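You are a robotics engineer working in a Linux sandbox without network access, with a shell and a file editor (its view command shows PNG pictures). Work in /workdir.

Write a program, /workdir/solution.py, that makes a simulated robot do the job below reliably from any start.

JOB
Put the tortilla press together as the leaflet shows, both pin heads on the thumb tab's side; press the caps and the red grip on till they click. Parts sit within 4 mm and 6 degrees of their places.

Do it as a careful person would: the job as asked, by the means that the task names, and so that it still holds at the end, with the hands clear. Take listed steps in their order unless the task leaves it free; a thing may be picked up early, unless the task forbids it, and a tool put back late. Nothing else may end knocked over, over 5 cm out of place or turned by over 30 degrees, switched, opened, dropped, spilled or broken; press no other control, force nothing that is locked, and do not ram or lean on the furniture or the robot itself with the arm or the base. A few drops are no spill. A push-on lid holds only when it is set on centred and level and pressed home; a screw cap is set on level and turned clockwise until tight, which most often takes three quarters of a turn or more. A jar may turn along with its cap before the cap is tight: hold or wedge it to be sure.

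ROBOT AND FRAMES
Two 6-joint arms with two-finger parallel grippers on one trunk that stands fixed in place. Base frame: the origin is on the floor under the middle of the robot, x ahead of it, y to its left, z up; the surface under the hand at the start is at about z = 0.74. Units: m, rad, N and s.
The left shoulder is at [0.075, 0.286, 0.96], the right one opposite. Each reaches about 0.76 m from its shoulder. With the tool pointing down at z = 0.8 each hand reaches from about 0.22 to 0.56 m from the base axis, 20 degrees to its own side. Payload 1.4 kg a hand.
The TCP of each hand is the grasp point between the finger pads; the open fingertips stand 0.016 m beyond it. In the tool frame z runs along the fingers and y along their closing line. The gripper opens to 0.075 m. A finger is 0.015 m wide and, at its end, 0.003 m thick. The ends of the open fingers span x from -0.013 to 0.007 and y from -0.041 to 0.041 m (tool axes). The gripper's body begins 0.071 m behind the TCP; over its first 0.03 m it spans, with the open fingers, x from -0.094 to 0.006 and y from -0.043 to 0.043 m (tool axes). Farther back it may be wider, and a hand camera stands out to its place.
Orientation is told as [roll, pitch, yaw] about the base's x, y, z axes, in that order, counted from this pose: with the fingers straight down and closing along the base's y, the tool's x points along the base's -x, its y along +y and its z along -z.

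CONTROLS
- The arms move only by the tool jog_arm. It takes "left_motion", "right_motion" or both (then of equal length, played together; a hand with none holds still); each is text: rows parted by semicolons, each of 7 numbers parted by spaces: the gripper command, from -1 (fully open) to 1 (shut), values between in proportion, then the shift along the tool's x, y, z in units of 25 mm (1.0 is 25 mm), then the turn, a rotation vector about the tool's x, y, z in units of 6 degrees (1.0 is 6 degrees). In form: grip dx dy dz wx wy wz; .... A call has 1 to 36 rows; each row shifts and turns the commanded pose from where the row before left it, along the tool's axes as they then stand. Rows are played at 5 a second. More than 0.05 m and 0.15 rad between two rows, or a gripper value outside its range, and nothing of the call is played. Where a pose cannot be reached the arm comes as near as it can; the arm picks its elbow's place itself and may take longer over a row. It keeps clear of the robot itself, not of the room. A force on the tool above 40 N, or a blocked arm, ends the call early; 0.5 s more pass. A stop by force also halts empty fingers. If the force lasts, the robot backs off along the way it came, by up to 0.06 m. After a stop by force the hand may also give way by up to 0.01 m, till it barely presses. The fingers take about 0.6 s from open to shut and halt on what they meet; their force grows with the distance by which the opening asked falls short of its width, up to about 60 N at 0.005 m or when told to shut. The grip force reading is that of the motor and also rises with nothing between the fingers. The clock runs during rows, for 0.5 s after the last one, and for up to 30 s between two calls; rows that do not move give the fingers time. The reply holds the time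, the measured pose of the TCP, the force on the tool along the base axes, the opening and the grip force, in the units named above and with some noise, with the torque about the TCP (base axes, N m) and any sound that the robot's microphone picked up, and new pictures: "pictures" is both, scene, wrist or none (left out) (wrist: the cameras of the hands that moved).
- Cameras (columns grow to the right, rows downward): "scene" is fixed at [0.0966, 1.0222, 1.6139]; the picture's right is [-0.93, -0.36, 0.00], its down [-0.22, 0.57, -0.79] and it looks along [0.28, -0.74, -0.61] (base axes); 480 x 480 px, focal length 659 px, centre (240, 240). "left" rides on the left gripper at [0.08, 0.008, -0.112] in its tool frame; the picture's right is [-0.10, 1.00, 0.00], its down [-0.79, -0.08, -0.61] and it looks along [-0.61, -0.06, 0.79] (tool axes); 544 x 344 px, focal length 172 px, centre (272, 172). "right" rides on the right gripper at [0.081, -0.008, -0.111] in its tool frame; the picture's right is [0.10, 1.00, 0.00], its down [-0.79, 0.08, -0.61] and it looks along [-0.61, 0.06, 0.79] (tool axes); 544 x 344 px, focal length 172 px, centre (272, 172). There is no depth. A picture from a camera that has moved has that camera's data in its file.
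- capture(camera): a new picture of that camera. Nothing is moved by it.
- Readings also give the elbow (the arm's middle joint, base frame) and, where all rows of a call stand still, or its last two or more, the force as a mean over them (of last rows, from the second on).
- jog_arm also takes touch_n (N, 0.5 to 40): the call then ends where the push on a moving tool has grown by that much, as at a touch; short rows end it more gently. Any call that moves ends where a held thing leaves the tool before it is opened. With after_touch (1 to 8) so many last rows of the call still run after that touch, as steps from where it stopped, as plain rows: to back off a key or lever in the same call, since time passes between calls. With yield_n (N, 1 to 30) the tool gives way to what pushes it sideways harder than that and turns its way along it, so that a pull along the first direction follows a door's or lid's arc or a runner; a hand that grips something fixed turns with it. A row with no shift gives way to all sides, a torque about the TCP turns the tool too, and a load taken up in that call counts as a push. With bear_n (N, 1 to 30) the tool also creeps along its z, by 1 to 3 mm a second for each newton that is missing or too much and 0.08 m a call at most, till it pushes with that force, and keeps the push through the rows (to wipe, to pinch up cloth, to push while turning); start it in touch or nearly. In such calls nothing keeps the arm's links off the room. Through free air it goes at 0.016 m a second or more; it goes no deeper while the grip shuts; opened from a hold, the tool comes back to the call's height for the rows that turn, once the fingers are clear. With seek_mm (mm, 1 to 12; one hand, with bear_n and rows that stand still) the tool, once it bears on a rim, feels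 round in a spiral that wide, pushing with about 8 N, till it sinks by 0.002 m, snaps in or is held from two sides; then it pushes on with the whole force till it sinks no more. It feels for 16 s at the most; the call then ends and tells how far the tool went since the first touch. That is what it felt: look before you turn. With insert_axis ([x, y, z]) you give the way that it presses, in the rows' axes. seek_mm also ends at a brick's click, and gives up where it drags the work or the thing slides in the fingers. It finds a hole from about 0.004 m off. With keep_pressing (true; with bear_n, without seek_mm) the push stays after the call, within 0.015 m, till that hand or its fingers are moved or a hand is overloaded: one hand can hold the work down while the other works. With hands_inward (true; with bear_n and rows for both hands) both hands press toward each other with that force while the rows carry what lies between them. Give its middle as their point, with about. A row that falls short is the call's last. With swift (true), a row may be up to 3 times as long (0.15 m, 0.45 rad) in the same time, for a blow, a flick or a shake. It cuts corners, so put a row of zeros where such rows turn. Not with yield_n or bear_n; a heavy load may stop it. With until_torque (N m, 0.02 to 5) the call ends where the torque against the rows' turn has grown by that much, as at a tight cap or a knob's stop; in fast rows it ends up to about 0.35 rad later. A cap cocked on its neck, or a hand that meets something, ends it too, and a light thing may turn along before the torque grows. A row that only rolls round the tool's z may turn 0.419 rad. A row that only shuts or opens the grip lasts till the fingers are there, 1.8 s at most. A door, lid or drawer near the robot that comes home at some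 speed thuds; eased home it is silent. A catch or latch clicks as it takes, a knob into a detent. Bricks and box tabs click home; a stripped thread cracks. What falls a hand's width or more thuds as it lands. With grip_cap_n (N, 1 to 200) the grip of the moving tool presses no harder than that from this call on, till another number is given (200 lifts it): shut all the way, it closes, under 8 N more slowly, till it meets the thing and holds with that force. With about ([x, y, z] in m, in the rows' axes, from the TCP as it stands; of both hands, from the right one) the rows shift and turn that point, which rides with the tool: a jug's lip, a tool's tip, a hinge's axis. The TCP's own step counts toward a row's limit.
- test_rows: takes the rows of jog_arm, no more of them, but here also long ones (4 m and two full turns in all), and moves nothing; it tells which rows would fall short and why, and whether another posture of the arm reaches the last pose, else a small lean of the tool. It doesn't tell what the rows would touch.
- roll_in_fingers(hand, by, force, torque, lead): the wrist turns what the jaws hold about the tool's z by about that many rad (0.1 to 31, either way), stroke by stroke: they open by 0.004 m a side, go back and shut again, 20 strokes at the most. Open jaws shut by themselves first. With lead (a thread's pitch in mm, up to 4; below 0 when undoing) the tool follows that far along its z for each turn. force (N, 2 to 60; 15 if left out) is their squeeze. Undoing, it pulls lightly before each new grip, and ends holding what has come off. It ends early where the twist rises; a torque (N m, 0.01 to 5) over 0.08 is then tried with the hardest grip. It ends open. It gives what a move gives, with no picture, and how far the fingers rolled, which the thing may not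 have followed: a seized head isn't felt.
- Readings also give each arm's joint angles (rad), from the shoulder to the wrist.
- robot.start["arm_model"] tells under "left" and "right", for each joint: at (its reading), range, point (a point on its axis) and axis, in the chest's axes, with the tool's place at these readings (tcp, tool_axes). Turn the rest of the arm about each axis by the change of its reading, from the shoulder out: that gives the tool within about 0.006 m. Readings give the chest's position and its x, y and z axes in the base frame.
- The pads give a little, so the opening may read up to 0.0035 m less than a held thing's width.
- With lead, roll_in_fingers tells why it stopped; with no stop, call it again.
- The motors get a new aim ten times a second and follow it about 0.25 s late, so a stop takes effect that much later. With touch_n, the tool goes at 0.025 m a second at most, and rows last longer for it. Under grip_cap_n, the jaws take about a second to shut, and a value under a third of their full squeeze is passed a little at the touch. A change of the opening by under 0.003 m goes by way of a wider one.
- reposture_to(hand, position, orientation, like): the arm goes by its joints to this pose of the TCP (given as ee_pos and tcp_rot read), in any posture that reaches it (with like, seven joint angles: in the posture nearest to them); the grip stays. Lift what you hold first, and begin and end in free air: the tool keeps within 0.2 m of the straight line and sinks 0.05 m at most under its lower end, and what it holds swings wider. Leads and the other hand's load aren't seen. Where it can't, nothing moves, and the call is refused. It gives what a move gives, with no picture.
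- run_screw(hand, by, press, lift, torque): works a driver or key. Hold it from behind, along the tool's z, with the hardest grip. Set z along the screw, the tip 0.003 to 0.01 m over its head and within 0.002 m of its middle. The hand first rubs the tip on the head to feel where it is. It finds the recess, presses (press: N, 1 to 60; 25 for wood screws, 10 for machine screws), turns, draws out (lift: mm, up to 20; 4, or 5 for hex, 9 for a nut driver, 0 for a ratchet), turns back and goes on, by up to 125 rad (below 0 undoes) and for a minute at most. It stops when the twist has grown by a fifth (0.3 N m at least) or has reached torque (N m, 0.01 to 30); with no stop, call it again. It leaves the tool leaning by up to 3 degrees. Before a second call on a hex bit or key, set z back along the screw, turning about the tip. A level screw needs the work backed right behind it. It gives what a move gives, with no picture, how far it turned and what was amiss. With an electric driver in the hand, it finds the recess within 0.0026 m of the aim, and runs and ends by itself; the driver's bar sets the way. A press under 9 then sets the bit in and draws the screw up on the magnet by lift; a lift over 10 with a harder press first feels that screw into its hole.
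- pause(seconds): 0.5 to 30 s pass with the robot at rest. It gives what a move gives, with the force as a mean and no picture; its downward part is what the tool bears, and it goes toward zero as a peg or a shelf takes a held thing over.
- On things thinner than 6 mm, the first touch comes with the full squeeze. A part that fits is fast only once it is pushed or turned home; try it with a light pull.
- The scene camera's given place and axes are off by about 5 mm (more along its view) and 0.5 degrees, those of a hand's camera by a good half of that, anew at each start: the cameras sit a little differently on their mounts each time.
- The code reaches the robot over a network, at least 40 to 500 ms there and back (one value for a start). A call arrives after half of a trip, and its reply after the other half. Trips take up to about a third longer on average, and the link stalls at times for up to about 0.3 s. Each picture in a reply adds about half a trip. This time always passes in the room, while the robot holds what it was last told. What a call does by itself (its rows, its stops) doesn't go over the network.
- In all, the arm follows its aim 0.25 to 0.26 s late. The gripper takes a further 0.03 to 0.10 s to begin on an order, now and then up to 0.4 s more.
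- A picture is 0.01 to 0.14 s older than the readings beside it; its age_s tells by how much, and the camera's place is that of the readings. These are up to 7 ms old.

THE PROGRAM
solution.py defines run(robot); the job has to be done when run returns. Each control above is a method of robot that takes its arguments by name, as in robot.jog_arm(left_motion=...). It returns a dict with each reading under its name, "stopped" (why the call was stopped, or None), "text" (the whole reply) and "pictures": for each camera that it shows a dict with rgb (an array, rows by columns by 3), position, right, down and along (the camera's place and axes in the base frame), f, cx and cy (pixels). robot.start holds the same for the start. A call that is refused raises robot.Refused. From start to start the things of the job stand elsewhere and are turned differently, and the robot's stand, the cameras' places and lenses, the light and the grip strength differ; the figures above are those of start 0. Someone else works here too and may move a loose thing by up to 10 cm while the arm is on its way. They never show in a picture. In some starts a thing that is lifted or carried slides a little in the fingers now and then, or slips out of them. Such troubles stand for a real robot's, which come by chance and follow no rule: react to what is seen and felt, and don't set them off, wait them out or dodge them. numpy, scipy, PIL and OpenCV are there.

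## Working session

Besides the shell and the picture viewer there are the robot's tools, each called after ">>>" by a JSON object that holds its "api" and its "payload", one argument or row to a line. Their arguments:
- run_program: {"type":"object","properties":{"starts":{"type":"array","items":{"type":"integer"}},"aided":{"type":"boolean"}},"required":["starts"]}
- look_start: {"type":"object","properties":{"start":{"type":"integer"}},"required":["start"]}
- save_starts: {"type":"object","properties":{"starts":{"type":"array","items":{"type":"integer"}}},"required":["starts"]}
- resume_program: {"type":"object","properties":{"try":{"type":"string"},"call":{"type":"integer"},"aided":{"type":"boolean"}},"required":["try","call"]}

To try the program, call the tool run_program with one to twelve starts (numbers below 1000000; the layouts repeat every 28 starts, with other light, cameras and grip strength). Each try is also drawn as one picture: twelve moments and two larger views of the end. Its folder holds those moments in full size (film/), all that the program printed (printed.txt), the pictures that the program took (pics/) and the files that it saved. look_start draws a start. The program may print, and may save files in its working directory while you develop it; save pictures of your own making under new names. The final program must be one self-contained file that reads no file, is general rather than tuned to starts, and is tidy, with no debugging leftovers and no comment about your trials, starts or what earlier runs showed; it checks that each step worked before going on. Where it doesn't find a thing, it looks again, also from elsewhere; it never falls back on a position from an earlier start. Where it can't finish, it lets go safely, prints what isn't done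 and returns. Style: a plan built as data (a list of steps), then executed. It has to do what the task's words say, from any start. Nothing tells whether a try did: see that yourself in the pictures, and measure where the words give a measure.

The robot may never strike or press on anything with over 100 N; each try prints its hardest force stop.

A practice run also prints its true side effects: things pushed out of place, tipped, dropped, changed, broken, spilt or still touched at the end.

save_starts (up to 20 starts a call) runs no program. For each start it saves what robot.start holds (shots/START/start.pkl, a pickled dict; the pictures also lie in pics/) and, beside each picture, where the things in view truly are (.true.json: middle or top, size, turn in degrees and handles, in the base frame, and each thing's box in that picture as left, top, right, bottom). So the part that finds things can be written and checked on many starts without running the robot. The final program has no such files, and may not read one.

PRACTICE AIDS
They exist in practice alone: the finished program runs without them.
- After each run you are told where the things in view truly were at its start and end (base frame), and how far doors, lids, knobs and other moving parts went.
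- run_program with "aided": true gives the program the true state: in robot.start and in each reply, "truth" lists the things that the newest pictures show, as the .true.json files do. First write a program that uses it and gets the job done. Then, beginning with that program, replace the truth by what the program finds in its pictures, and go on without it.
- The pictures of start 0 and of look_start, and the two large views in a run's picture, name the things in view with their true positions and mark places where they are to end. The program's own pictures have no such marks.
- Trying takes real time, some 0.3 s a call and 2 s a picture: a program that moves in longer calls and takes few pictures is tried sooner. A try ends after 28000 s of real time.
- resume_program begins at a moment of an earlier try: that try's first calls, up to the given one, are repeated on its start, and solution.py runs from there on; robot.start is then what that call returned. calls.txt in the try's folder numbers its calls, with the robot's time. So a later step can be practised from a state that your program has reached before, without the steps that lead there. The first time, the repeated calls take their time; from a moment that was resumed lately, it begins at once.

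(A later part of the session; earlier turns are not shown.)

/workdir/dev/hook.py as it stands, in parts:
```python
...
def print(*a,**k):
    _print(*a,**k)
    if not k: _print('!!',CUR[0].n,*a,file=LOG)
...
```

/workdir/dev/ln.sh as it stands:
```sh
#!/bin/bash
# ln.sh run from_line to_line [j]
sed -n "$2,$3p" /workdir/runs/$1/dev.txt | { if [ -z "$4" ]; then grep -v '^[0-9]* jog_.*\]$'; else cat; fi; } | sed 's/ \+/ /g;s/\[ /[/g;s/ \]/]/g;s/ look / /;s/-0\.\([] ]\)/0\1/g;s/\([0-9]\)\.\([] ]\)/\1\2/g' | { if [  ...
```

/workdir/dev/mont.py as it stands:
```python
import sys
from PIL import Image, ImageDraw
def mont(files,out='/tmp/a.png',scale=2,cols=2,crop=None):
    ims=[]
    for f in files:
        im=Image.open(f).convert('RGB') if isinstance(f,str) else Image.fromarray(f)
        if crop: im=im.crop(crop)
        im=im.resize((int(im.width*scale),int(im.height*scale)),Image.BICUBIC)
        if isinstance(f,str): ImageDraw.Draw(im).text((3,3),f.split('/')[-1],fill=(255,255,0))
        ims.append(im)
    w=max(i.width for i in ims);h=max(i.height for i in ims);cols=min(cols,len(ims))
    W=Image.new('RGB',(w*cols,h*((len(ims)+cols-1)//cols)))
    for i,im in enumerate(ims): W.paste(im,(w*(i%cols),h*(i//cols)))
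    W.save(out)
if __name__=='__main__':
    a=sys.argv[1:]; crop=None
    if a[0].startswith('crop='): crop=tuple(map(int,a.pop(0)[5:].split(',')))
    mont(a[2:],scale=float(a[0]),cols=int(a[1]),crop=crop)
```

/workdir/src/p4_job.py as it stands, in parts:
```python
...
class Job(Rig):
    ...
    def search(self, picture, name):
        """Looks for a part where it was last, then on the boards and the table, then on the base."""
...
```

```bash
cd /workdir && R=runs/034_start11/ov; python3 dev/mont.py 0.6 2 $R/0358_left.jpg $R/0373_left.jpg $R/0391_left.jpg $R/0391_right.jpg $R/0415_left.jpg $R/0415_right.jpg; dev/ln.sh 034_start11 1 16; dev/ln.sh 034_start17 585 604
```

```text
===== 0 find the parts
1 repo r p[457 -217.6 960.7] gap 74.9 F[-6.1, -0.1, -1.8]
3 repo l p[452.5 219.7 957.7] gap 75.0 F[-3.3, 1.8, -2.7]
 5 find l15.4/3.7 base True [516.8 119.4 740] [0 0 -11] x6
 5 find l1.1/0.2 lid True [512.9 429.2 755.5] [0.1 0 -3.5] x11
 5 find l0.0/0.0 lever False [687.1 165 767] [0 0 -12] x16
 6 find r0.1/0.0 far pin True [493.7 -151.9 756.7] [0 0 0.9] x22
 6 find r0.1/0.0 near pin True [438.3 -151.4 756.7] [0 0 1] x27
 6 find r0.1/0.0 far cap True [549.5 -129 757] [0 0 1.6] x32
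 6 find r0.1/0.0 near cap True [549.3 -68.6 757] [0 0 0] x36
 6 find r1.3/0.0 grip True [601.2 -139.3 759] [0 0 0.7] x40
== saved 1 call 7
===== 1 draw the base within reach
 532 r0.0/0.0 near cap 0.83 H[-0.2 -7.7 11.2] [180 -27.9 180] x1
 534 r1.6/1.2 near cap 0.92 H[-0.5 -7.7 11.6] [180 -27.9 180] | B 0.78 350.6 60.9 1.9 x1
> steer right 2.5
 536 r0.3/0.2 near cap 0.93 H[-1 -7.7 12.2] [180 -27.9 180] | B 0.47 351.2 61.1 1.9 x3
!! 536 press the near cap on: the base does not show where it was
> recover
> withdraw left
> withdraw right
> search base
 541 l1.4/0.3 base 0.72 [352 60.5 740.1] [0.2 0.2 1.9] x2
===== 1 draw the base within reach
```

View /tmp/a.png

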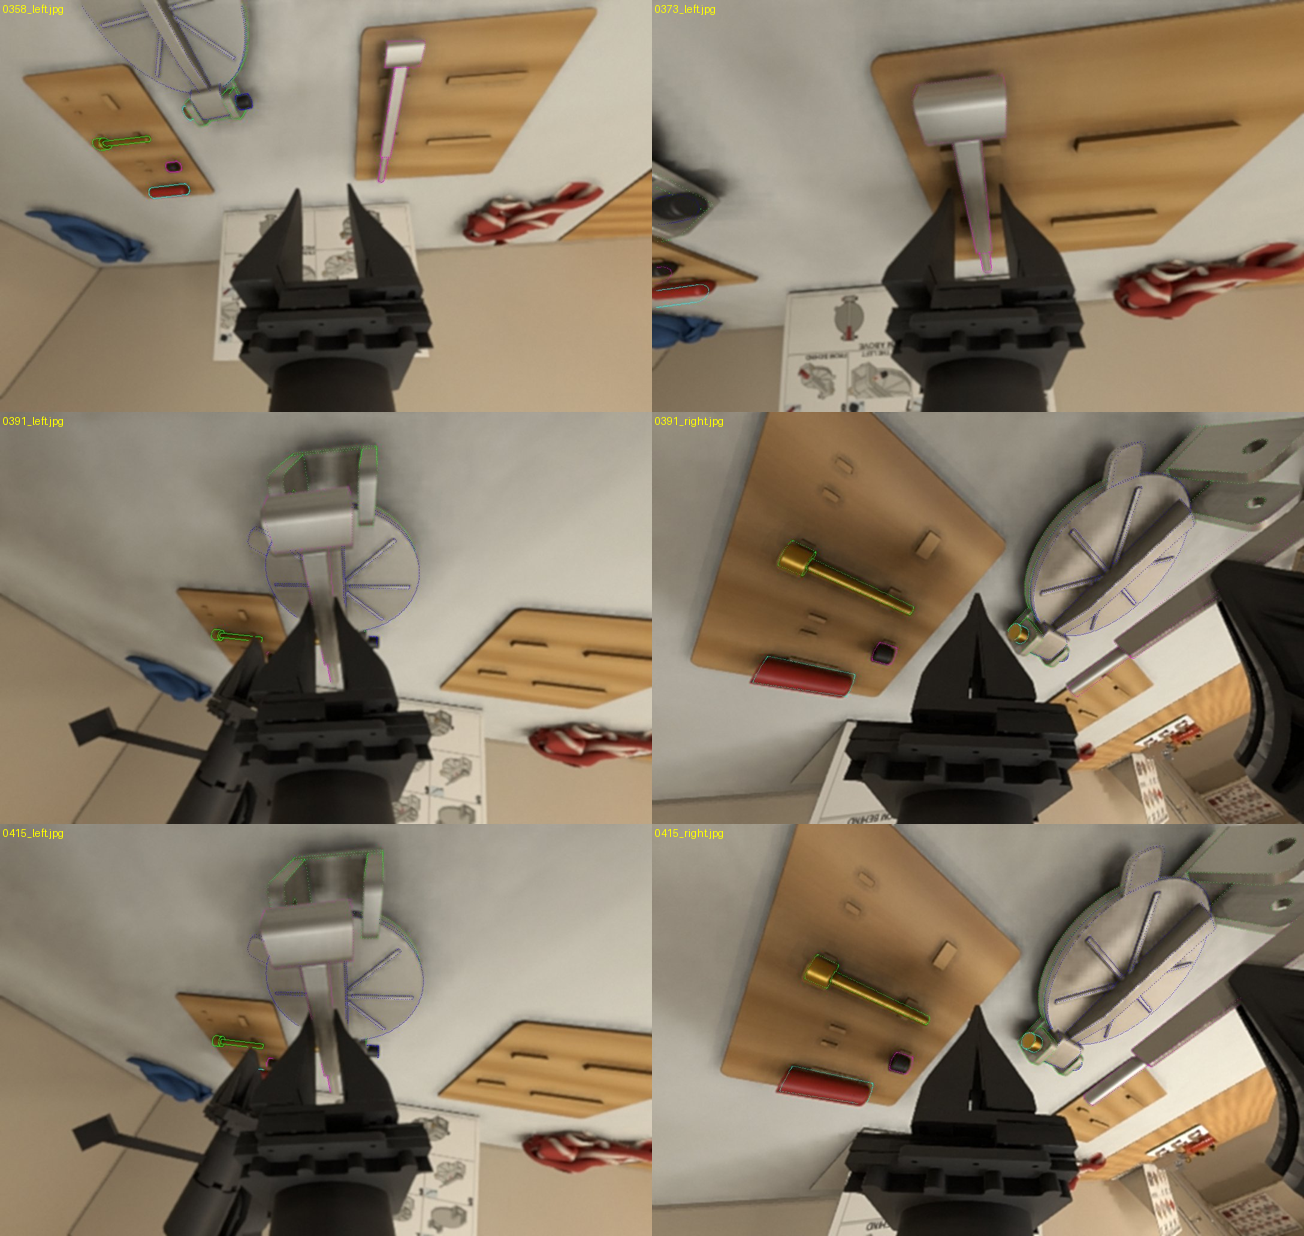

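```bash
cd /workdir && R=runs/034_start17/ov; python3 dev/mont.py 0.6 2 $R/0534_right.jpg $R/0536_right.jpg runs/034_start11/ov/0005_left.jpg runs/034_start11/ov/0602_right.jpg;  dev/ln.sh 034_start11 796 900 j | cut -c1-200
```

```text
===== 8 press the red grip on
746 jog_ l p[317.6 432.8 929.9] gap 35.9 F[-3.2, -1.8, -1.6]
747 repo l p[317.2 433.4 930.3] gap 35.9 F[2.3, 0.6, -0.7]
748 jog_ l p[317.1 433.7 930.4] gap 35.9 F[1.6, 0.0, 0.4]
> grasp grip
749 jog_ r p[608.4 -129 837.9] gap 4.9 F[-0.7, 0.3, 2.5]
750 jog_ r p[609.3 -129.2 837.9] gap 40.1 F[-0.3, 0.8, 1.8]
 751 r4.4/0.2 grip 0.91 [604.3 -134.2 759.1] [0 0 0.2] x1
> steer right 3.5
752 jog_ r p[614.2 -125.9 798.4] gap 40.1 F[1.6, 0.2, 2.0]
 753 r0.7/0.2 grip 0.87 [604.2 -134 759.1] [0 0 0.1] x1
 trim 1 calls 4.3 -> 1.7 [0.7, -0.5, 1.2]
 755 r1.2/0.1 grip 0.89 [604.2 -134 759.1] [0 0 0.2] x1
< steer 2.6
> steer right 1.7
756 jog_ r p[610.6 -123.8 773.9] gap 40.1 F[-0.9, 0.0, 3.9]
 757 r0.5/0.2 grip 0.89 [604.2 -134 759.1] [0 0 0.2] x1
 trim 7 calls 3.8 -> 2.8 [-3.7, -0.9, 7.7]
 765 r1.7/0.3 grip 0.88 [604.2 -134 759.1] [0 0 0.1] x1
 trim 7 calls 3.3 -> 3.6 [0.4, 0.9, 8.3]
 773 r1.1/0.2 grip 0.87 [604.2 -134 759.1] [0 0 0.1] x1
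< steer 3.4
774 jog_ r p[614.6 -128.6 770.5] gap 20.0 F[3.6, 1.5, 8.6]
775 jog_ r p[614.5 -126.7 772.6] gap 20.0 F[-3.5, -1.5, 1.3]
776 jog_ r p[610 -128.3 819.9] gap 20.0 F[-1.0, 0.2, -3.2]
 777 r0.0/0.0 grip 0.91 H[8.9 0.3 6.5] [158.3 0 -90] x1
778 jog_ l p[316.3 434.6 931.1] gap 0.0 F[1.7, 0.5, 0.6]
779 jog_ l p[505.1 160.2 828.2] gap 0.0 F[-0.1, 0.0, 1.4]
 780 l2.9/0.4 base 0.64 [360.3 67.1 740.2] [-0.2 0 4.1] | lever 0.66 ~[1.2 0.5 1.1] [2.5 0.2 -0.3] x2
781 jog_ r p[491.2 78.3 839.5] gap 20.0 F[0.5, 0.4, 1.3]
> press_on grip
 783 l0.5/0.2 r2.6/0.3 grip 0.80/0.84 ~[-9.4 74.2 30.1] [1.3 0.2 0] H[9.8 0.3 4.7] [158.9 0 -90] | B 0.65/0.71 360.1 67.2 4.1 x1
> steer right 1.8
784 jog_ r p[483.3 79.1 809.8] gap 20.0 F[1.5, 0.2, 0.6]
 786 l0.2/0.1 r1.2/0.2 grip 0.85/0.74 ~[0.4 66.2 2.5] [0.1 0.2 0.1] H[10.1 0.3 4] [158.8 0 -89.9] | B 0.65/0.72 360.1 67.2 4.1 x2
 trim 2 calls 2.7 -> 1.3 [-6.2, -4.7, -1.2]
 790 l0.6/0.1 r0.8/0.1 grip 0.84/0.76 ~[-1.2 64.1 -0.6] [-0.3 0.2 0] H[10.2 0.3 3.7] [158.9 0 -89.9] | B 0.66/0.73 360.1 67.2 4.1 x1
< steer 1.7
> feed right 54.2 2.5
791 jog_ r p[481 80 806] gap 20.0 F[6.6, 3.9, -1.0]
792 jog_ r p[479.7 79.5 806.4] gap 20.0 F[7.0, 4.9, -0.9]
 794 l0.3/0.0 r0.4/0.1 grip 0.84/0.73 ~[1.8 61.2 -2.2] [0.1 -0.2 -0.3] H[10.1 0.3 3.5] [159 0 -89.9] | B 0.68/0.80 360.1 67.2 4 x1
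795 jog_ r p[477.4 79.4 806.5] gap 20.0 F[6.1, 6.1, -1.3]
796 jog_ r p[476 79.7 808.1] gap 20.0 F[6.5, 4.5, -0.9]
 798 l0.0/0.1 r0.3/0.1 grip 0.81/0.72 ~[1 57.6 -0.8] [0 -0.1 -0.1] H[10.1 0.3 3.3] [159.1 0 -89.9] | B 0.68/0.77 360.1 67.2 4 x1
799 jog_ r p[474.6 79.5 809.1] gap 20.0 F[6.6, 4.3, -1.7]
800 jog_ r p[474.3 79.6 809.2] gap 20.0 F[6.3, 3.4, -1.0]
 802 l0.3/0.0 r0.6/0.1 grip 0.83/0.75 ~[0.9 56.3 0.5] [0.3 -0.1 -0.1] H[10.1 0.3 3.3] [159.2 0.1 -89.9] | B 0.68/0.77 360.1 67.2 4 x1
803 jog_ r p[474.1 80 809.2] gap 20.0 F[5.9, 3.7, -1.2]
804 jog_ r p[473.5 80.3 809] gap 20.0 F[6.0, 1.8, -0.6]
 806 l0.1/0.0 r0.9/0.1 grip 0.82/0.72 ~[0.4 56 0.6] [0.2 0 -0.1] H[10.1 0.3 3.2] [159.2 0.1 -89.8] | B 0.69/0.81 360 67.2 4 x1
807 jog_ r p[473.1 80.7 808.8] gap 20.0 F[6.6, 2.9, 0.7]
808 jog_ r p[472.9 81.3 808.4] gap 20.0 F[3.9, 0.3, 1.9]
 810 l0.1/0.0 r0.9/0.2 grip 0.82/0.60 ~[-0.2 55.9 0.5] [0.3 0.2 0.1] H[10.2 0.3 3.1] [159.2 0.1 -89.8] | B 0.70/0.82 360 67.2 4 x3
811 jog_ r p[473.2 80.9 808.8] gap 20.0 F[6.7, 4.3, 0.8]
812 jog_ r p[472.8 80.8 808.6] gap 20.0 F[4.8, 3.1, -0.4]
 814 l0.1/0.1 r0.4/0.1 grip 0.83/0.72 ~[-0.3 55.7 0.5] [0.3 0.3 0.2] H[10.2 0.3 3] [159.2 0.1 -89.8] | B 0.68/0.84 359.9 67.3 4 x1
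815 jog_ r p[470.2 82.4 808] gap 20.0 F[-3.3, -4.3, 0.8]
816 jog_ r p[469.4 82.6 808.6] gap 20.0 F[3.0, 0.6, 1.1]
 818 l0.1/0.0 r0.5/0.2 grip 0.81/0.70 ~[-1.8 52.2 0] [0.2 -0.3 0.2] H[10.3 0.3 2.9] [159.5 0.1 -89.8] | B 0.69/0.83 359.9 67.3 4.1 x1
819 jog_ r p[469.7 82.2 808.7] gap 20.0 F[5.9, 3.5, 2.1]
820 jog_ r p[469 82.8 808.6] gap 20.0 F[3.0, 0.7, 2.0]
 822 l0.2/0.0 r0.3/0.2 grip 0.80/0.76 ~[-2 51.9 0.1] [0.3 0 0] H[10.3 0.3 2.9] [159.6 0.1 -89.8] | B 0.69/0.84 359.9 67.2 4.1 x1
823 jog_ r p[469.8 81.4 808.6] gap 20.0 F[3.2, 3.7, 1.6]
824 jog_ r p[469.1 82.1 808.4] gap 20.0 F[4.5, 1.4, 2.2]
 826 l0.1/0.0 r0.5/0.2 grip 0.79/0.75 ~[-2 51.5 0.3] [0.2 0.7 0.2] H[10.4 0.3 2.8] [159.6 0.1 -89.8] | B 0.69/0.84 360 67.1 4.1 x1
827 jog_ r p[468.8 82.2 808.1] gap 20.0 F[5.4, 2.9, 4.0]
828 jog_ r p[469.1 81.4 808.6] gap 20.0 F[3.2, 2.7, 1.2]
 830 l0.1/0.0 r0.1/0.1 grip 0.79/0.73 ~[-2.1 51.4 0.3] [0.2 0.6 0.1] H[10.4 0.3 2.8] [159.5 0.1 -89.8] | B 0.69/0.84 359.9 67.2 4.2 x1
831 jog_ r p[470 80.4 808.6] gap 20.0 F[5.7, 3.6, 0.4]
832 jog_ r p[468.5 81.6 807.3] gap 20.0 F[-4.1, -4.2, 3.6]
 834 l0.2/0.0 r0.4/0.1 grip 0.78/0.72 ~[-1.9 51.1 0.3] [0.3 0.3 0.3] H[10.5 0.3 2.8] [159.4 0.1 -89.8] | B 0.69/0.86 360 67.2 4.2 x1
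835 jog_ r p[468.3 81.9 807.2] gap 20.0 F[-1.3, -2.8, 5.6]
836 jog_ r p[470.7 79.4 808.6] gap 20.0 F[5.3, 4.3, 2.8]
 838 l0.2/0.0 r0.8/0.1 grip 0.79/0.37 ~[-1.9 51 0.4] [0.2 0.4 0.2] H[10.5 0.3 2.8] [159.3 0.1 -89.7] | B 0.68/0.86 360.1 67.2 4.2 x3
839 jog_ r p[471 78.3 808.4] gap 20.0 F[3.8, 4.5, 2.5]
840 jog_ r p[468.5 81.1 807.3] gap 20.0 F[-5.6, -4.8, 2.0]
 842 l0.1/0.0 r0.2/0.0 grip 0.78/0.36 ~[-1.7 50.8 0.6] [0.1 0.2 -0.1] H[10.5 0.3 2.7] [159.4 0.1 -89.7] | B 0.70/0.84 360.1 67.3 4.2 x1
843 jog_ r p[468.7 81.2 808.6] gap 20.0 F[4.1, 4.0, 1.0]
844 jog_ r p[468.2 81.5 807.4] gap 20.0 F[2.2, 1.1, 4.9]
 846 l0.1/0.0 r0.6/0.1 grip 0.76/0.74 ~[-1.6 50.7 0.4] [0.2 0 0.1] H[10.4 0.3 2.8] [159.5 0.1 -89.7] | B 0.70/0.83 360.1 67.2 4.2 x1
847 jog_ r p[468 81.9 807.5] gap 20.0 F[0.5, -0.4, 4.9]
848 jog_ r p[470.6 78.5 808.7] gap 20.0 F[5.6, 5.0, 1.6]
 850 l0.0/0.0 r1.4/0.1 grip 0.78/0.73 ~[-1.5 50.5 0.5] [0.5 0.6 0.6] H[10.5 0.3 2.8] [159.4 0.1 -89.7] | B 0.69/0.84 360.2 67.1 4.2 x1
851 jog_ r p[470.7 78 808.6] gap 20.0 F[4.1, 3.9, 0.2]
 853 l0.0/0.0 r0.3/0.1 grip 0.76/0.75 ~[-1.4 50.5 0.6] [0.4 0.6 0.5] H[10.5 0.3 2.8] [159.4 0.1 -89.7] | B 0.70/0.84 360.1 67.1 4.2 x1
!! 853 press the red grip on: the grip sticks 50 mm before its place
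> recover
854 jog_ r p[470.2 79.5 808.6] gap 20.0 F[2.4, 1.8, 1.5]
> withdraw left
855 jog_ l p[503.6 159.5 886.3] gap 0.0 F[-0.8, -0.2, -2.9]
> withdraw right
856 jog_ r p[538.2 78.4 805.7] gap 20.0 F[-9.6, -6.1, -0.3]
857 jog_ r p[534.5 75.3 862.3] gap 20.0 F[-6.8, -3.9, -0.6]
===== 8 press the red grip on
858 jog_ l p[313 434.2 937.2] gap 0.0 F[3.6, 2.7, -0.1]
859 repo l p[313.6 433.8 936.6] gap 0.0 F[-0.1, -0.5, 0.8]
860 jog_ l p[313.9 434 936.5] gap 0.0 F[-0.5, -1.4, 0.3]
861 jog_ l p[313.9 434 936.5] gap 0.0 F[-0.9, -0.6, 0.5]
862 jog_ l p[504.8 157.9 822.9] gap 0.0 F[1.1, 0.3, 2.4]
 863 l0.4/0.0 base 0.66 [360.2 67.1 740.3] [-0.2 0 4.2] | lever 0.68 ~[1.2 0.5 1.1] [2.5 0.2 -0.3] x1
864 jog_ r p[487.9 79.6 827.9] gap 20.0 F[1.7, 0.5, 1.5]
> press_on grip
 866 l0.1/0.0 r0.4/0.6 grip 0.87/0.78 ~[-6.4 69.8 19.4] [-0.4 -0.7 -0.1] H[10.7 0.3 3.1] [159.5 0.1 -89.7] | B 0.67/0.79 360.1 67.1 4.2 x2
> steer right 1.8
```

View /tmp/a.png

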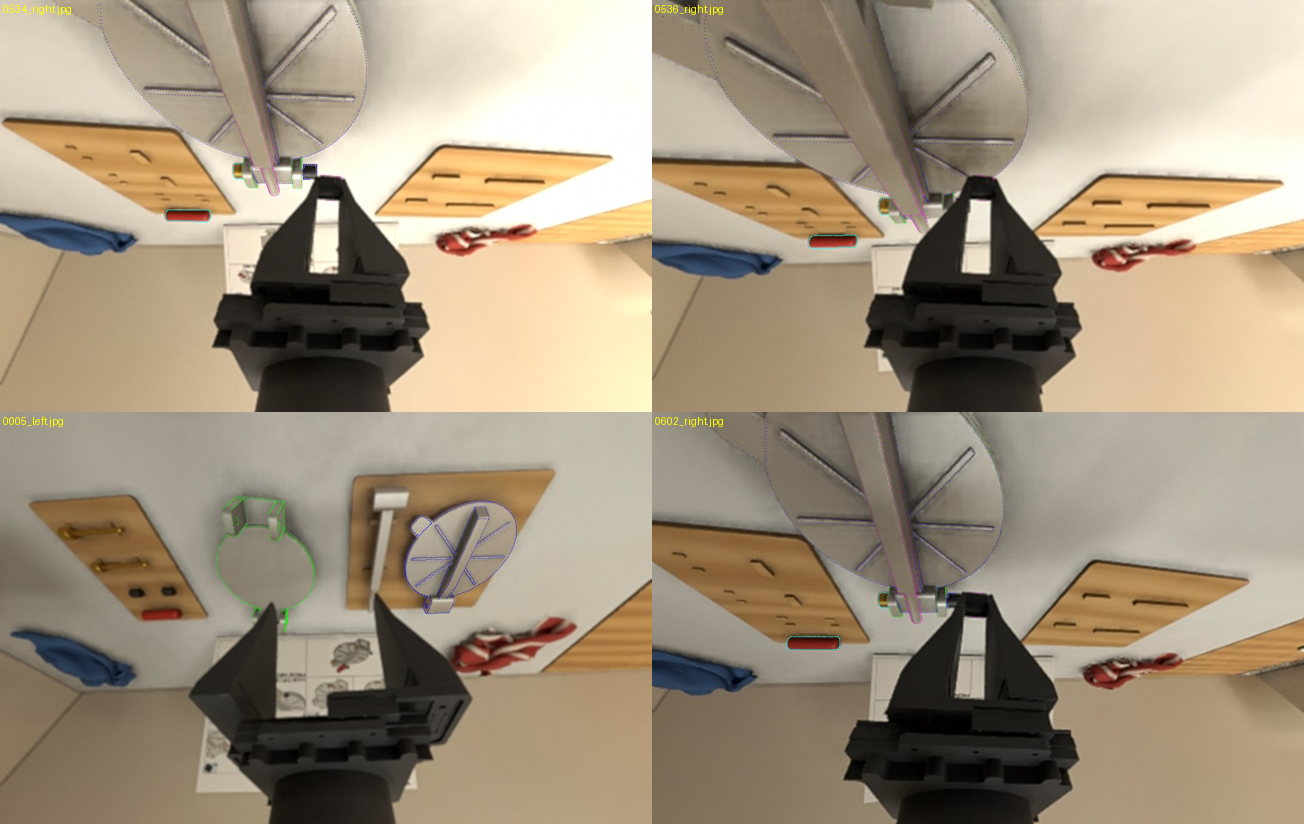

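```bash
cd /workdir && dev/ln.sh 034_start11 905 1128 | cut -c1-150 | sed 's/H\[.*|/|/' | awk 'NR<12 || NR%3==0 || NR>48'; echo; dev/ln.sh 034_start24 690 748 j | cut -c1-150| sed 's/H\[.*|/|/'
```

```text
 873 l0.3/0.0 r0.7/0.2 grip 0.86/0.76 ~[3.1 64.8 -2.9] [0.3 -0.2 0] | B 0.68/0.85 360.1 67.3 4.2 x2
 877 l0.3/0.0 r0.4/0.1 grip 0.84/0.71 ~[-0.5 60.3 -2.7] [-0.7 0.6 0.1] | B 0.68/0.85 360.1 67.2 4.2 x2
 881 l0.2/0.0 r0.1/0.2 grip 0.76/0.77 ~[-0.3 57.6 -1.7] [0.3 0.2 0.4] | B 0.69/0.88 360.1 67.2 4.1 x2
 885 l0.2/0.0 r0.4/0.1 grip 0.81/0.76 ~[0.2 55.8 0.3] [0.5 -0.1 -0.1] | B 0.70/0.84 360 67.3 4.2 x1
 889 l0.2/0.0 r0.4/0.1 grip 0.81/0.77 ~[0.3 55.5 0.5] [0.4 -0.1 0] | B 0.70/0.86 360 67.3 4.2 x1
 893 l0.2/0.0 r0.8/0.2 grip 0.81/0.70 ~[0 55.6 0.3] [0.5 0 0] | B 0.68/0.84 360 67.6 4.4 x3
 897 l0.0/0.0 r0.7/0.0 grip 0.81/0.63 ~[-0.3 55.4 0.3] [0.3 0 0] | B 0.69/0.87 360 67.5 4.3 x3
 901 l0.2/0.0 r0.3/0.1 grip 0.81/0.60 ~[-0.9 56 -0.4] [0.4 0.9 0.2] | B 0.70/0.86 359.9 67.5 4.3 x1
 905 l0.1/0.0 r0.7/0.1 grip 0.83/0.64 ~[-0.4 55.5 0.1] [0.1 0.1 0.1] | B 0.68/0.89 360 67.5 4.3 x1
 909 l0.0/0.0 r0.7/0.1 grip 0.80/0.63 ~[-0.3 56.3 -0.9] [0.5 0.3 0.1] | B 0.70/0.87 360 67.5 4.3 x1
 913 l0.1/0.0 r0.5/0.0 grip 0.82/0.66 ~[-0.3 56 -0.7] [0.3 0.2 0.1] | B 0.68/0.90 359.9 67.5 4.3 x1
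 917 l0.1/0.0 r0.3/0.1 grip 0.82/0.77 ~[-0.3 55.9 -0.7] [0.3 0.3 0.7] | B 0.68/0.86 359.9 67.5 4.3 x1
 929 l0.0/0.0 r1.0/0.1 grip 0.81/0.63 ~[-0.3 55.8 -0.6] [0.4 0.3 0.1] | B 0.68/0.86 359.9 67.4 4.3 x3
 941 l0.0/0.0 r0.2/0.0 grip 0.79/0.65 ~[-0.1 55.9 -0.7] [0.5 0.3 0.2] | B 0.69/0.89 359.9 67.5 4.3 x3
 953 l0.0/0.0 r0.5/0.1 grip 0.82/0.79 ~[-0.2 55.8 -0.5] [0.4 0.6 0.3] | B 0.70/0.86 360 67.6 4.4 x1
 965 l0.0/0.0 r0.4/0.1 grip 0.78/0.65 ~[0 55.4 -0.1] [0.4 0.1 0.2] | B 0.70/0.88 359.9 67.5 4.4 x1
 977 l0.0/0.0 r0.7/0.1 grip 0.81/0.73 ~[-0.9 55.5 -0.4] [0.3 0.6 0.2] | B 0.70/0.90 360 67.6 4.3 x1
 989 l0.0/0.0 r1.0/0.2 grip 0.80/0.64 ~[-0.1 56.3 -1.1] [0.2 0.9 0.4] | B 0.70/0.90 360 67.5 4.3 x1
 1001 l0.1/0.0 r0.1/0.1 grip 0.78/0.64 ~[0.2 55.5 -0.3] [0.4 0.2 0.3] | B 0.69/0.88 359.9 67.4 4.4 x1
 1013 l0.0/0.0 r0.7/0.0 grip 0.79/0.77 ~[0.2 55.4 -0.2] [0.6 -0.4 0] | B 0.69/0.88 359.9 67.4 4.4 x1
 1025 l0.0/0.0 r0.6/0.1 grip 0.78/0.77 ~[0.1 56.1 -1.1] [0.8 0 0.1] | B 0.69/0.88 360 67.4 4.3 x1
!! 1031 press the red grip on: the grip sticks 56 mm before its place
> withdraw right
 1041 l0.5/0.2 base 0.67 [360.1 67.4 740.4] [-0.2 0 4.3] | lever 0.69 ~[1.1 0.5 1] [2.4 0.2 -0.3] x1
> press_on grip
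 1044 l0.7/0.1 r0.4/0.4 grip 0.87/0.78 ~[-5.4 68.9 18.6] [-0.5 -0.8 -0.8] | B 0.68/0.77 360.1 67.3 4.3 x2
> steer right 1.8
 1047 l0.2/0.0 r0.7/0.3 grip 0.86/0.79 ~[1.3 64.5 -2.4] [-0.2 -0.1 0.1] | B 0.69/0.86 360 67.3 4.3 x1
 trim 2 calls 2.9 -> 1.6 [1.5, 1.3, -2.1]
 1051 l0.1/0.0 r0.9/0.1 grip 0.87/0.80 ~[0.6 64.4 -2.2] [-0.5 -0.1 0] | B 0.69/0.86 360.1 67.2 4.3 x2
 trim 2 calls 2.4 -> 1.5 [5.1, 4.4, -1.9]
 1055 l0.3/0.0 r0.3/0.2 grip 0.83/0.71 ~[-1 63.8 0.6] [-0.2 0.1 0.1] | B 0.69/0.81 360.1 67.2 4.3 x2
< steer 1.9
> feed right 54.2 2.5
 1059 l0.1/0.0 r0.3/0.2 grip 0.78/0.71 ~[-0.8 56.6 -0.8] [0.4 -0.6 0.2] | B 0.68/0.86 360.1 67.1 4.3 x2
 1063 l0.5/0.0 r1.2/0.1 grip 0.81/0.72 ~[-0.3 54.9 0.4] [0.4 0.2 -0.1] | B 0.69/0.87 360.1 67.3 4.3 x1
 1067 l0.1/0.0 r0.6/0.1 grip 0.80/0.69 ~[-0.3 54.8 0.4] [0.7 0.2 0] | B 0.69/0.88 360.1 67.3 4.3 x1
 1071 l0.3/0.0 r0.7/0.1 grip 0.83/0.71 ~[-0.5 54.9 0.2] [0.6 0.3 0.1] | B 0.70/0.88 360.1 67.3 4.4 x1
 1075 l0.2/0.0 r0.4/0.1 grip 0.81/0.70 ~[-0.3 54.7 0.5] [0.4 0.6 0.5] | B 0.70/0.88 360.1 67.3 4.4 x1
 1079 l0.1/0.0 r0.4/0.1 grip 0.79/0.71 ~[-0.5 54.8 0.2] [0.7 -0.1 0.1] | B 0.69/0.86 360 67.3 4.4 x1
 1083 l0.2/0.0 r2.6/0.3 grip 0.81/0.60 ~[-0.3 55.1 0.1] [0.4 0.8 0.3] | B 0.70/0.88 360.1 67.3 4.4 x3
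 1087 l0.3/0.0 r2.8/0.3 grip 0.82/0.72 ~[-0.5 55.1 -0.3] [0.9 -0.2 0.4] | B 0.69/0.89 360.2 67.3 4.4 x1
 1091 l0.1/0.0 r0.9/0.1 grip 0.81/0.71 ~[-0.5 54.7 0.5] [0.3 0.4 0.3] | B 0.70/0.88 360.2 67.3 4.4 x1
 1095 l0.0/0.0 r0.3/0.0 grip 0.80/0.70 ~[-0.4 54.5 0.7] [0.5 0.5 0.3] | B 0.71/0.88 360.2 67.2 4.4 x1
 1099 l0.1/0.0 r1.2/0.1 grip 0.77/0.76 ~[-0.4 53.7 0.6] [0.4 0.2 -0.1] | B 0.70/0.87 360.2 67.2 4.4 x1
 1103 l0.2/0.0 r0.8/0.1 grip 0.75/0.72 ~[-0.2 53.3 0.7] [0.6 0.6 0.9] | B 0.70/0.90 360.2 67.3 4.4 x1
 1107 l0.1/0.0 r0.7/0.1 grip 0.77/0.74 ~[-0.4 53.5 0.7] [0.7 0.7 0] | B 0.69/0.89 360.3 67.5 4.5 x1
 1111 l0.1/0.0 r1.1/0.1 grip 0.76/0.75 ~[-0.4 52.9 0.6] [0.8 0.1 0] | B 0.70/0.86 360.3 67.4 4.4 x1
 1115 l0.1/0.0 r1.3/0.2 grip 0.77/0.38 ~[-1 49.6 0.7] [0.1 0.1 0] | B 0.68/0.87 360.4 67.5 4.4 x3
 1119 l0.2/0.0 r0.3/0.2 grip 0.80/0.84 ~[0.3 38.8 1.1] [1.1 0 0] | B 0.68/0.87 360.5 67.5 4.4 x1
 1123 l0.1/0.0 r0.7/0.2 grip 0.91/0.76 ~[1.6 23.7 1.4] [0.6 0 -0.1] | B 0.66/0.77 360.5 67.6 4.5 x2
 1127 l0.3/0.0 r1.1/0.7 grip 0.86/0.48 ~[1.8 7.2 1.4] [0.7 0.4 -0.6] | B 0.66/0.83 360.6 67.7 4.5 x3
 1131 l0.0/0.0 r0.8/0.3 grip 0.80/0.74 ~[0.4 4.6 0.7] [0.3 0.5 -0.2] | B 0.68/0.81 360.5 67.7 4.5 x1
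 1134 l0.0/0.0 r0.6/0.3 grip 0.80/0.83 ~[0 4.8 0.3] [-0.1 0.1 0.1] | B 0.67/0.79 360.8 67.9 4.4 x3
1142 jog_ r p[412.8 83.7 808.2] gap 20.0 F[11.4, 0.7, 3.0] heard: snap
> release grip base
> withdraw right
 1148 l0.8/0.1 r1.3/0.2 grip 0.88/0.71 ~[-3 0.4 -1.2] [0.3 0 2.1] | B 0.68/0.85 360.9 67.6 4.3 x3
== saved 9 call 1149

 661 r0.0/0.0 grip 0.95 H[8.1 0.2 8.2] [160.6 0 -90] x1
662 jog_ l p[310.7 421.5 929.2] gap 0.0 F[1.9, 0.4, 0.2]
663 jog_ l p[508.1 51.1 834.8] gap 0.0 F[-0.9, 0.4, 2.2]
 664 l3.6/1.1 base 0.73 [368.7 -15 740.4] [-0.1 0.1 -1.8] | lever 0.73 ~[0.1 0.3 0.5] [-1.3 0 0.1] x1
665 jog_ r p[483.8 -39.1 825.3] gap 20.7 F[0.0, -0.6, 2.1]
> press_on grip
 667 l0.8/0.3 r1.5/1.2 grip 0.87/0.88 ~[-10 74 24.9] [-0.1 -1.2 0.5] | B 0.73/0.70 368.6 -14.9 -1.9 x2
> steer right 1.8
668 jog_ r p[475.4 -39.9 800.4] gap 20.7 F[0.1, 1.4, 1.8]
 670 l0.3/0.1 r1.4/0.5 grip 0.90/0.81 ~[0.2 66 2.4] [0.1 0.5 0.5] | B 0.73/0.73 368.6 -15 -1.9 x1
 trim 1 calls 2.6 -> 0.7 [-3.0, -1.2, 1.4]
 673 l0.2/0.1 r0.8/0.5 grip 0.82/0.80 ~[0.6 65.5 1] [-0.1 1 0.4] | B 0.74/0.76 368.6 -14.9 -1.9 x1
< steer 1.4
> feed right 54.2 2.5
674 jog_ r p[474.7 -40.5 798] gap 20.7 F[-2.7, -1.4, -0.1]
675 jog_ r p[472 -37.9 797.9] gap 20.7 F[0.5, -0.4, -1.9]
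 677 l0.2/0.0 r0.6/0.1 grip 0.89/0.78 ~[0.1 61.8 -0.8] [-0.2 0 -0.2] | B 0.75/0.79 368.6 -14.9 -1.9 x1
678 jog_ r p[470 -38.9 796.9] gap 20.7 F[5.9, 2.1, -1.0]
679 jog_ r p[466.5 -38.4 797.2] gap 20.7 F[5.5, 1.5, -2.0]
 681 l0.3/0.0 r0.4/0.2 grip 0.82/0.75 ~[1.6 56.3 -1.6] [-0.5 0 -0.2] | B 0.73/0.80 368.5 -14.9 -1.9 x1
682 jog_ r p[465.1 -37.8 798.3] gap 20.7 F[7.0, 1.5, -2.0]
683 jog_ r p[464.8 -37.9 798.6] gap 20.7 F[6.1, 2.5, -1.1]
 685 l0.1/0.0 r0.3/0.3 grip 0.83/0.72 ~[-0.4 54.6 -0.1] [0.7 -0.1 -0.3] | B 0.73/0.84 368.5 -14.9 -1.9 x1
686 jog_ r p[462.5 -38.2 798.7] gap 20.7 F[1.9, 1.2, -1.0]
687 jog_ r p[460.3 -36.5 798.9] gap 20.7 F[4.4, 1.6, -2.3]
 689 l0.6/0.0 r0.3/0.2 grip 0.84/0.72 ~[-1.1 49.7 -0.2] [-0.3 0.2 0] | B 0.74/0.83 368.6 -14.9 -1.9 x1
690 jog_ r p[453.6 -36.7 798.9] gap 20.7 F[5.8, 1.8, -0.7]
691 jog_ r p[447.1 -37 798.4] gap 20.7 F[6.1, 2.5, -0.8]
 693 l0.3/0.1 r1.9/0.5 grip 0.88/0.84 ~[-0.2 36.1 0.3] [-0.2 0.4 -0.2] | B 0.74/0.74 369 -14.8 -1.8 x2
694 jog_ r p[442.3 -36.8 798.7] gap 20.7 F[5.7, 2.4, -0.9]
695 jog_ r p[438.6 -36.1 798.4] gap 20.7 F[5.3, 2.2, 0.6]
 697 l0.1/0.0 r0.6/0.2 grip 0.93/0.87 ~[-0.2 27.5 0.3] [0.8 0.6 -0.3] | B 0.76/0.74 368.9 -14.9 -1.8 x1
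698 jog_ r p[435.6 -36.1 798.1] gap 20.7 F[5.4, 2.2, -0.8]
699 jog_ r p[430.7 -35.6 798.4] gap 20.7 F[3.8, 1.5, -1.5]
 701 l0.0/0.0 r0.4/0.2 grip 0.89/0.84 ~[-0.5 19.4 0.1] [0.7 0.1 0] | B 0.75/0.72 369 -14.9 -1.8 x1
702 jog_ r p[424.9 -35.5 798.6] gap 20.7 F[4.6, 2.9, -0.7]
703 jog_ r p[421.4 -35 798.3] gap 20.7 F[5.3, 2.6, 0.3]
 705 l0.5/0.0 r0.3/0.4 grip 0.91/0.89 ~[0 9.9 0] [0.4 0.6 0] | B 0.72/0.80 369 -14.8 -1.8 x1
706 jog_ r p[415.3 -35.4 798.5] gap 20.7 F[4.2, 2.2, -0.3]
707 jog_ r p[415.4 -35.2 798.4] gap 20.7 F[0.8, -0.7, -0.7]
 709 l0.2/0.1 r0.6/0.4 grip 0.80/0.87 ~[0.3 3.3 -0.2] [0.2 0.6 0.2] | B 0.71/0.84 369 -14.8 -1.8 x2
710 jog_ r p[414.5 -34.9 798.3] gap 20.4 F[-2.4, -2.9, 1.4]
 712 l0.1/0.0 r0.8/0.1 grip 0.78/0.88 ~[0 3 -0.2] [0.2 0.4 -0.2] | B 0.71/0.87 369 -14.8 -1.8 x1
713 jog_ r p[413 -34.4 798.6] gap 20.4 F[-0.8, -3.9, 1.1]
714 jog_ r p[411.8 -34.3 798.5] gap 20.4 F[1.0, -3.1, 2.7]
715 jog_ r p[411.4 -34.4 798.5] gap 20.4 F[2.8, -2.7, 2.4]
716 jog_ r p[410.6 -34.2 798.4] gap 20.4 F[4.1, -2.3, 4.0]
717 jog_ r p[409.6 -34.5 798.4] gap 20.4 F[4.3, -3.2, 3.3]
718 jog_ r p[408.1 -34.8 798.3] gap 20.4 F[4.9, -3.5, 5.4] heard: snap
719 jog_ r p[411.5 -33.9 799.1] gap 20.4 F[1.5, -0.9, 0.1]
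> release grip base
720 jog_ r p[412 -34.2 799.1] gap 20.4 F[0.0, -0.1, -0.2]
721 jog_ r p[411.8 -34 799.2] gap 39.3 F[-0.2, 0.4, -0.2]
> withdraw right
722 jog_ r p[411.8 -34.7 869.9] gap 39.3 F[0.0, -0.8, -2.7]
 724 l0.4/0.1 r2.6/0.4 grip 0.89/0.91 ~[-0.2 -0.6 0] [0.2 0 0.2] | B 0.73/0.81 369.1 -14.6 -1.8 x1
725 jog_ l p[505.5 50.7 828.3] gap 0.0 F[0.1, 1.4, 0.1]
== saved 9 call 725
===== 9 take the hands clear
```

```bash
cd /workdir && cat > dev/feeds.py <<'EOF'
"""feeds.py runs...: lateral/axial track of each feed"""
import sys,re,glob
for pat in sys.argv[1:]:
  for f in sorted(glob.glob('/workdir/runs/%s*/dev.txt'%pat)):
    cur=None
    def out():
        if cur and cur[1] and 'inf' not in cur[0]: print(f.split('/')[3],cur[2],' '.join(cur[1][:14]),'...%d'%len(cur[1]) if len(cur[1])>14 else '')
    for l in open(f):
        if l.startswith('> feed'): out();cur=[l.strip(),[],''];continue
        if l.startswith(('>','!!','==')): out();cur=None
        if cur:
            m=re.search(r'(\w+ \w+|grip) [-0-9./]+ ~\[([^]]*)\]',l)
            if m:
                v=[float(x) for x in m.group(2).split()];cur[1].append('%.0f(%.1f,%.1f)'%(abs(v[1]),v[0],v[2]));cur[2]=m.group(1)[-8:]
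EOF
python3 dev/feeds.py 03 | sort -k2,3 | cut -c1-260
```

```text
033_start10 0 grip 59(2.1,-2.2) 54(0.7,0.4) 50(-0.9,-0.3) 39(-0.7,0.3) 31(-0.6,0.3) 19(-0.6,0.3) 10(-0.4,0.1) 5(-0.5,0.1) 5(-0.7,0.1) 
034_start11 0 grip 65(3.1,-2.9) 60(-0.5,-2.7) 58(-0.3,-1.7) 56(0.2,0.3) 56(0.3,0.5) 56(-0.0,0.3) 55(-0.3,0.3) 56(-0.9,-0.4) 56(-0.4,0.1) 56(-0.3,-0.9) 56(-0.3,-0.7) 56(-0.3,-0.7) 56(-0.3,-0.5) 56(-0.3,-0.6) ...41
034_start11 1 grip 61(1.8,-2.2) 58(1.0,-0.8) 56(0.9,0.5) 56(0.4,0.6) 56(-0.2,0.5) 56(-0.3,0.5) 52(-1.8,0.0) 52(-2.0,0.1) 52(-2.0,0.3) 51(-2.1,0.3) 51(-1.9,0.3) 51(-1.9,0.4) 51(-1.7,0.6) 51(-1.6,0.4) ...16
034_start24 1 grip 62(0.1,-0.8) 56(1.6,-1.6) 55(-0.4,-0.1) 50(-1.1,-0.2) 36(-0.2,0.3) 28(-0.2,0.3) 19(-0.5,0.1) 10(0.0,-0.0) 3(0.3,-0.2) 3(0.0,-0.2) 
033_start7 2 grip 60(2.7,-1.9) 58(1.8,-1.1) 56(1.4,-0.3) 42(-1.3,-0.7) 30(-0.7,0.3) 24(-0.4,0.3) 18(-0.5,0.2) 13(-0.3,0.2) 10(-0.5,0.2) 4(-0.6,-0.1) 
034_start11 3 grip 57(-0.8,-0.8) 55(-0.3,0.4) 55(-0.3,0.4) 55(-0.5,0.2) 55(-0.3,0.5) 55(-0.5,0.2) 55(-0.3,0.1) 55(-0.5,-0.3) 55(-0.5,0.5) 54(-0.4,0.7) 54(-0.4,0.6) 53(-0.2,0.7) 54(-0.4,0.7) 53(-0.4,0.6) ...20
031_start8 far cap 22(-4.5,-4.0) 17(-2.3,0.2) 12(-1.3,1.9) 9(0.1,-0.1) 5(-1.4,-2.3) 5(-0.9,-1.8) 
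031_start9 far cap 21(0.1,0.4) 16(0.2,0.9) 11(-2.2,-0.5) 11(-2.0,-1.3) 11(-2.4,-3.1) 10(-2.2,-0.5) 7(0.0,0.9) 3(-0.1,0.5) 
033_start10 far cap 21(-0.9,-1.4) 14(-0.0,1.1) 10(-2.9,-2.1) 8(-3.2,-2.2) 7(-2.9,-1.3) 7(-2.6,-1.6) 6(-2.8,-1.7) 
033_start10 far cap 22(-0.2,-1.6) 19(-0.7,-0.5) 14(-1.7,1.0) 7(-0.9,-1.3) 4(-0.8,-0.3) 
033_start7 far cap 23(-2.2,-2.0) 20(-0.5,-0.8) 19(-0.6,0.3) 16(-2.1,0.9) 14(-1.0,-0.0) 9(-0.3,1.0) 7(-0.9,-0.7) 2(-1.4,-0.6) 
034_start11 far cap 17(-2.4,-1.7) 13(-2.9,-0.7) 11(0.2,1.0) 6(0.1,1.3) 3(-1.0,-1.4) 3(-1.1,-1.4) 
034_start17 far cap 15(-1.3,-0.3) 11(0.4,0.7) 8(0.2,1.4) 5(-0.9,-1.0) 0(-0.7,0.5) 0(-0.7,0.5) 
034_start24 far cap 20(-0.5,-3.4) 14(1.5,1.1) 9(3.5,-0.2) 6(-0.3,-2.3) 4(-0.4,-0.3) 3(-0.5,-1.9) 
030_start0 far pin 84(-1.8,-3.0) 80(1.2,1.3) 77(-0.1,1.5) 72(-0.4,1.8) 72(-1.3,-0.4) 63(-0.1,0.6) 48(-0.1,-0.3) 38(-0.1,-0.4) 33(-0.3,-0.1) 33(-0.4,-0.3) 
030_start3 far pin 81(1.0,-0.4) 75(0.6,2.9) 74(0.5,-1.7) 74(-1.1,-3.2) 74(-1.0,-2.6) 70(-0.9,0.9) 60(-0.9,-0.0) 47(-1.2,0.5) 39(-1.0,-0.2) 37(-1.2,0.0) 36(-1.3,0.6) 
030_start4 far pin 83(-3.0,-1.8) 81(-0.7,0.5) 79(0.0,-1.3) 74(-0.9,1.1) 72(0.7,-0.2) 70(0.6,0.6) 62(-0.3,-0.3) 54(-0.5,-0.1) 46(-0.4,-0.1) 35(-0.8,0.3) 
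031_start8 far pin 82(-1.2,-2.1) 79(0.7,0.5) 75(1.1,0.4) 74(-3.7,-2.0) 74(-2.9,-2.0) 74(-2.4,-2.2) 74(-2.4,-1.2) 74(-2.2,-0.8) 62(-0.7,0.5) 62(-0.6,-0.1) 42(-1.1,0.1) 34(-0.9,0.0) 34(-0.9,-0.0) 
031_start9 far pin 81(-0.9,-3.4) 79(0.6,-0.3) 74(0.7,1.6) 71(0.7,-0.1) 59(0.6,-0.4) 48(0.6,-0.5) 41(0.5,-0.7) 38(0.5,-0.7) 34(-0.2,-0.1) 34(-0.3,-0.1) 
033_start10 far pin 82(-0.9,-1.1) 80(-1.0,0.3) 78(-0.3,0.3) 76(-1.0,0.1) 75(-1.9,-1.1) 73(1.6,1.0) 73(1.1,0.6) 62(0.1,0.0) 50(0.1,-0.5) 40(-0.3,-0.6) 38(-0.2,-0.3) 38(-0.2,-0.3) 37(-0.3,-0.2) 
033_start11 far pin 81(-0.9,-2.6) 80(-2.6,-2.3) 74(0.2,2.7) 74(0.0,0.9) 72(0.4,0.4) 62(0.2,-0.3) 62(0.4,-0.8) 62(0.1,-0.8) 44(-0.3,0.1) 34(-0.4,-0.6) 34(-0.3,-0.6) 
033_start7 far pin 85(-1.6,-4.6) 79(-1.1,-2.5) 78(1.7,-1.0) 74(-1.0,0.7) 74(0.4,1.8) 72(1.0,-0.1) 62(0.1,0.2) 62(0.0,-0.5) 43(-0.3,0.2) 30(-1.0,0.1) 30(-1.1,-0.0) 
034_start11 far pin 85(-0.8,-3.7) 81(0.3,0.6) 74(-0.9,1.4) 72(0.3,0.8) 72(0.4,0.6) 73(0.4,0.7) 72(0.0,1.1) 58(-0.9,1.5) 43(-0.8,0.0) 36(-1.0,0.3) 36(-1.0,0.2) 
034_start17 far pin 84(0.8,0.8) 80(-0.7,-1.7) 77(0.5,0.0) 74(1.0,-0.3) 73(-1.1,-0.8) 72(-0.3,-0.5) 72(-0.1,-0.4) 61(-0.4,0.0) 54(-0.3,-0.4) 44(-0.5,-1.2) 38(-0.7,1.8) 37(-0.7,1.9) 
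034_start24 far pin 82(0.4,0.3) 79(-0.9,-0.6) 76(-1.2,-0.2) 75(0.3,0.3) 73(0.6,0.4) 69(-0.5,-0.3) 55(0.4,-0.4) 40(-0.2,-0.3) 35(-0.3,-0.1) 35(-0.3,-0.2) 
033_start10 near cap 22(-0.8,0.8) 20(1.4,3.5) 19(-1.1,1.2) 15(0.0,-1.1) 10(-2.1,-1.0) 6(-1.1,-1.5) 3(-0.1,-0.8) 
033_start7 near cap 22(0.3,3.2) 19(1.0,3.9) 15(-1.3,1.8) 12(1.5,3.0) 9(0.7,0.3) 6(-0.6,-0.3) 4(-0.5,-0.5) 
034_start11 near cap 16(2.8,4.3) 13(-0.5,2.4) 8(0.8,4.8) 3(-0.6,1.1) 2(-0.8,-0.7) 
034_start24 near cap 17(-0.3,1.0) 14(2.0,-1.3) 7(2.2,-1.8) 5(0.0,-2.6) 2(0.2,-1.1) 
031_start8 near pin 82(1.7,0.9) 80(1.4,1.4) 74(-0.4,-0.7) 70(-0.1,-0.4) 56(0.4,-1.2) 44(0.4,-1.3) 38(0.2,-1.2) 37(-0.1,-0.8) 
031_start9 near pin 83(0.2,1.0) 80(0.3,1.3) 75(0.9,-0.8) 72(-0.0,-0.3) 71(0.1,0.0) 59(0.2,-0.5) 47(0.3,-0.6) 38(0.4,-0.9) 38(0.5,-0.8) 36(0.3,-0.6) 36(0.3,-0.6) 
033_start10 near pin 83(-1.0,-0.3) 79(1.5,1.8) 76(0.5,1.9) 73(-1.2,-1.2) 72(-0.2,-0.8) 70(-0.4,-0.1) 56(-0.0,-1.0) 43(-0.3,-0.9) 37(-0.3,-0.9) 37(-0.3,-0.8) 
033_start7 near pin 84(-0.1,0.4) 82(0.9,-0.2) 78(-0.1,-0.6) 75(-1.5,-1.8) 73(0.1,-1.1) 71(-0.1,-0.6) 63(-0.2,-1.2) 51(0.6,-1.1) 41(0.7,-1.1) 38(0.4,-1.1) 37(-0.2,-0.6) 
034_start11 near pin 84(-2.6,0.7) 82(1.7,-0.7) 79(-1.3,0.8) 77(0.4,0.3) 75(-0.8,-0.6) 74(0.3,-0.2) 72(-0.5,0.0) 69(-0.7,0.0) 56(-0.6,-0.5) 42(-0.0,-0.7) 38(-0.0,-0.7) 35(0.1,-0.6) 
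034_start17 near pin 84(-0.6,-0.1) 82(-1.2,-0.4) 78(0.4,1.3) 75(-0.3,1.0) 73(0.6,-0.8) 73(0.4,-0.8) 73(0.2,-0.6) 71(-0.3,0.3) 55(-0.2,-0.3) 44(0.0,-0.7) 39(-0.1,-1.0) 36(-0.7,-0.9) 
034_start24 near pin 86(-0.4,-1.2) 84(-1.2,0.1) 80(1.0,1.5) 78(-1.1,-1.4) 76(-0.0,-0.0) 76(-0.4,-0.4) 74(1.1,0.6) 73(0.1,0.5) 70(0.1,-0.6) 58(-0.6,-0.4) 44(0.2,-0.3) 39(0.4,-0.9) 37(-0.6,-0.2) 37(-0.6,-0.2) 
```

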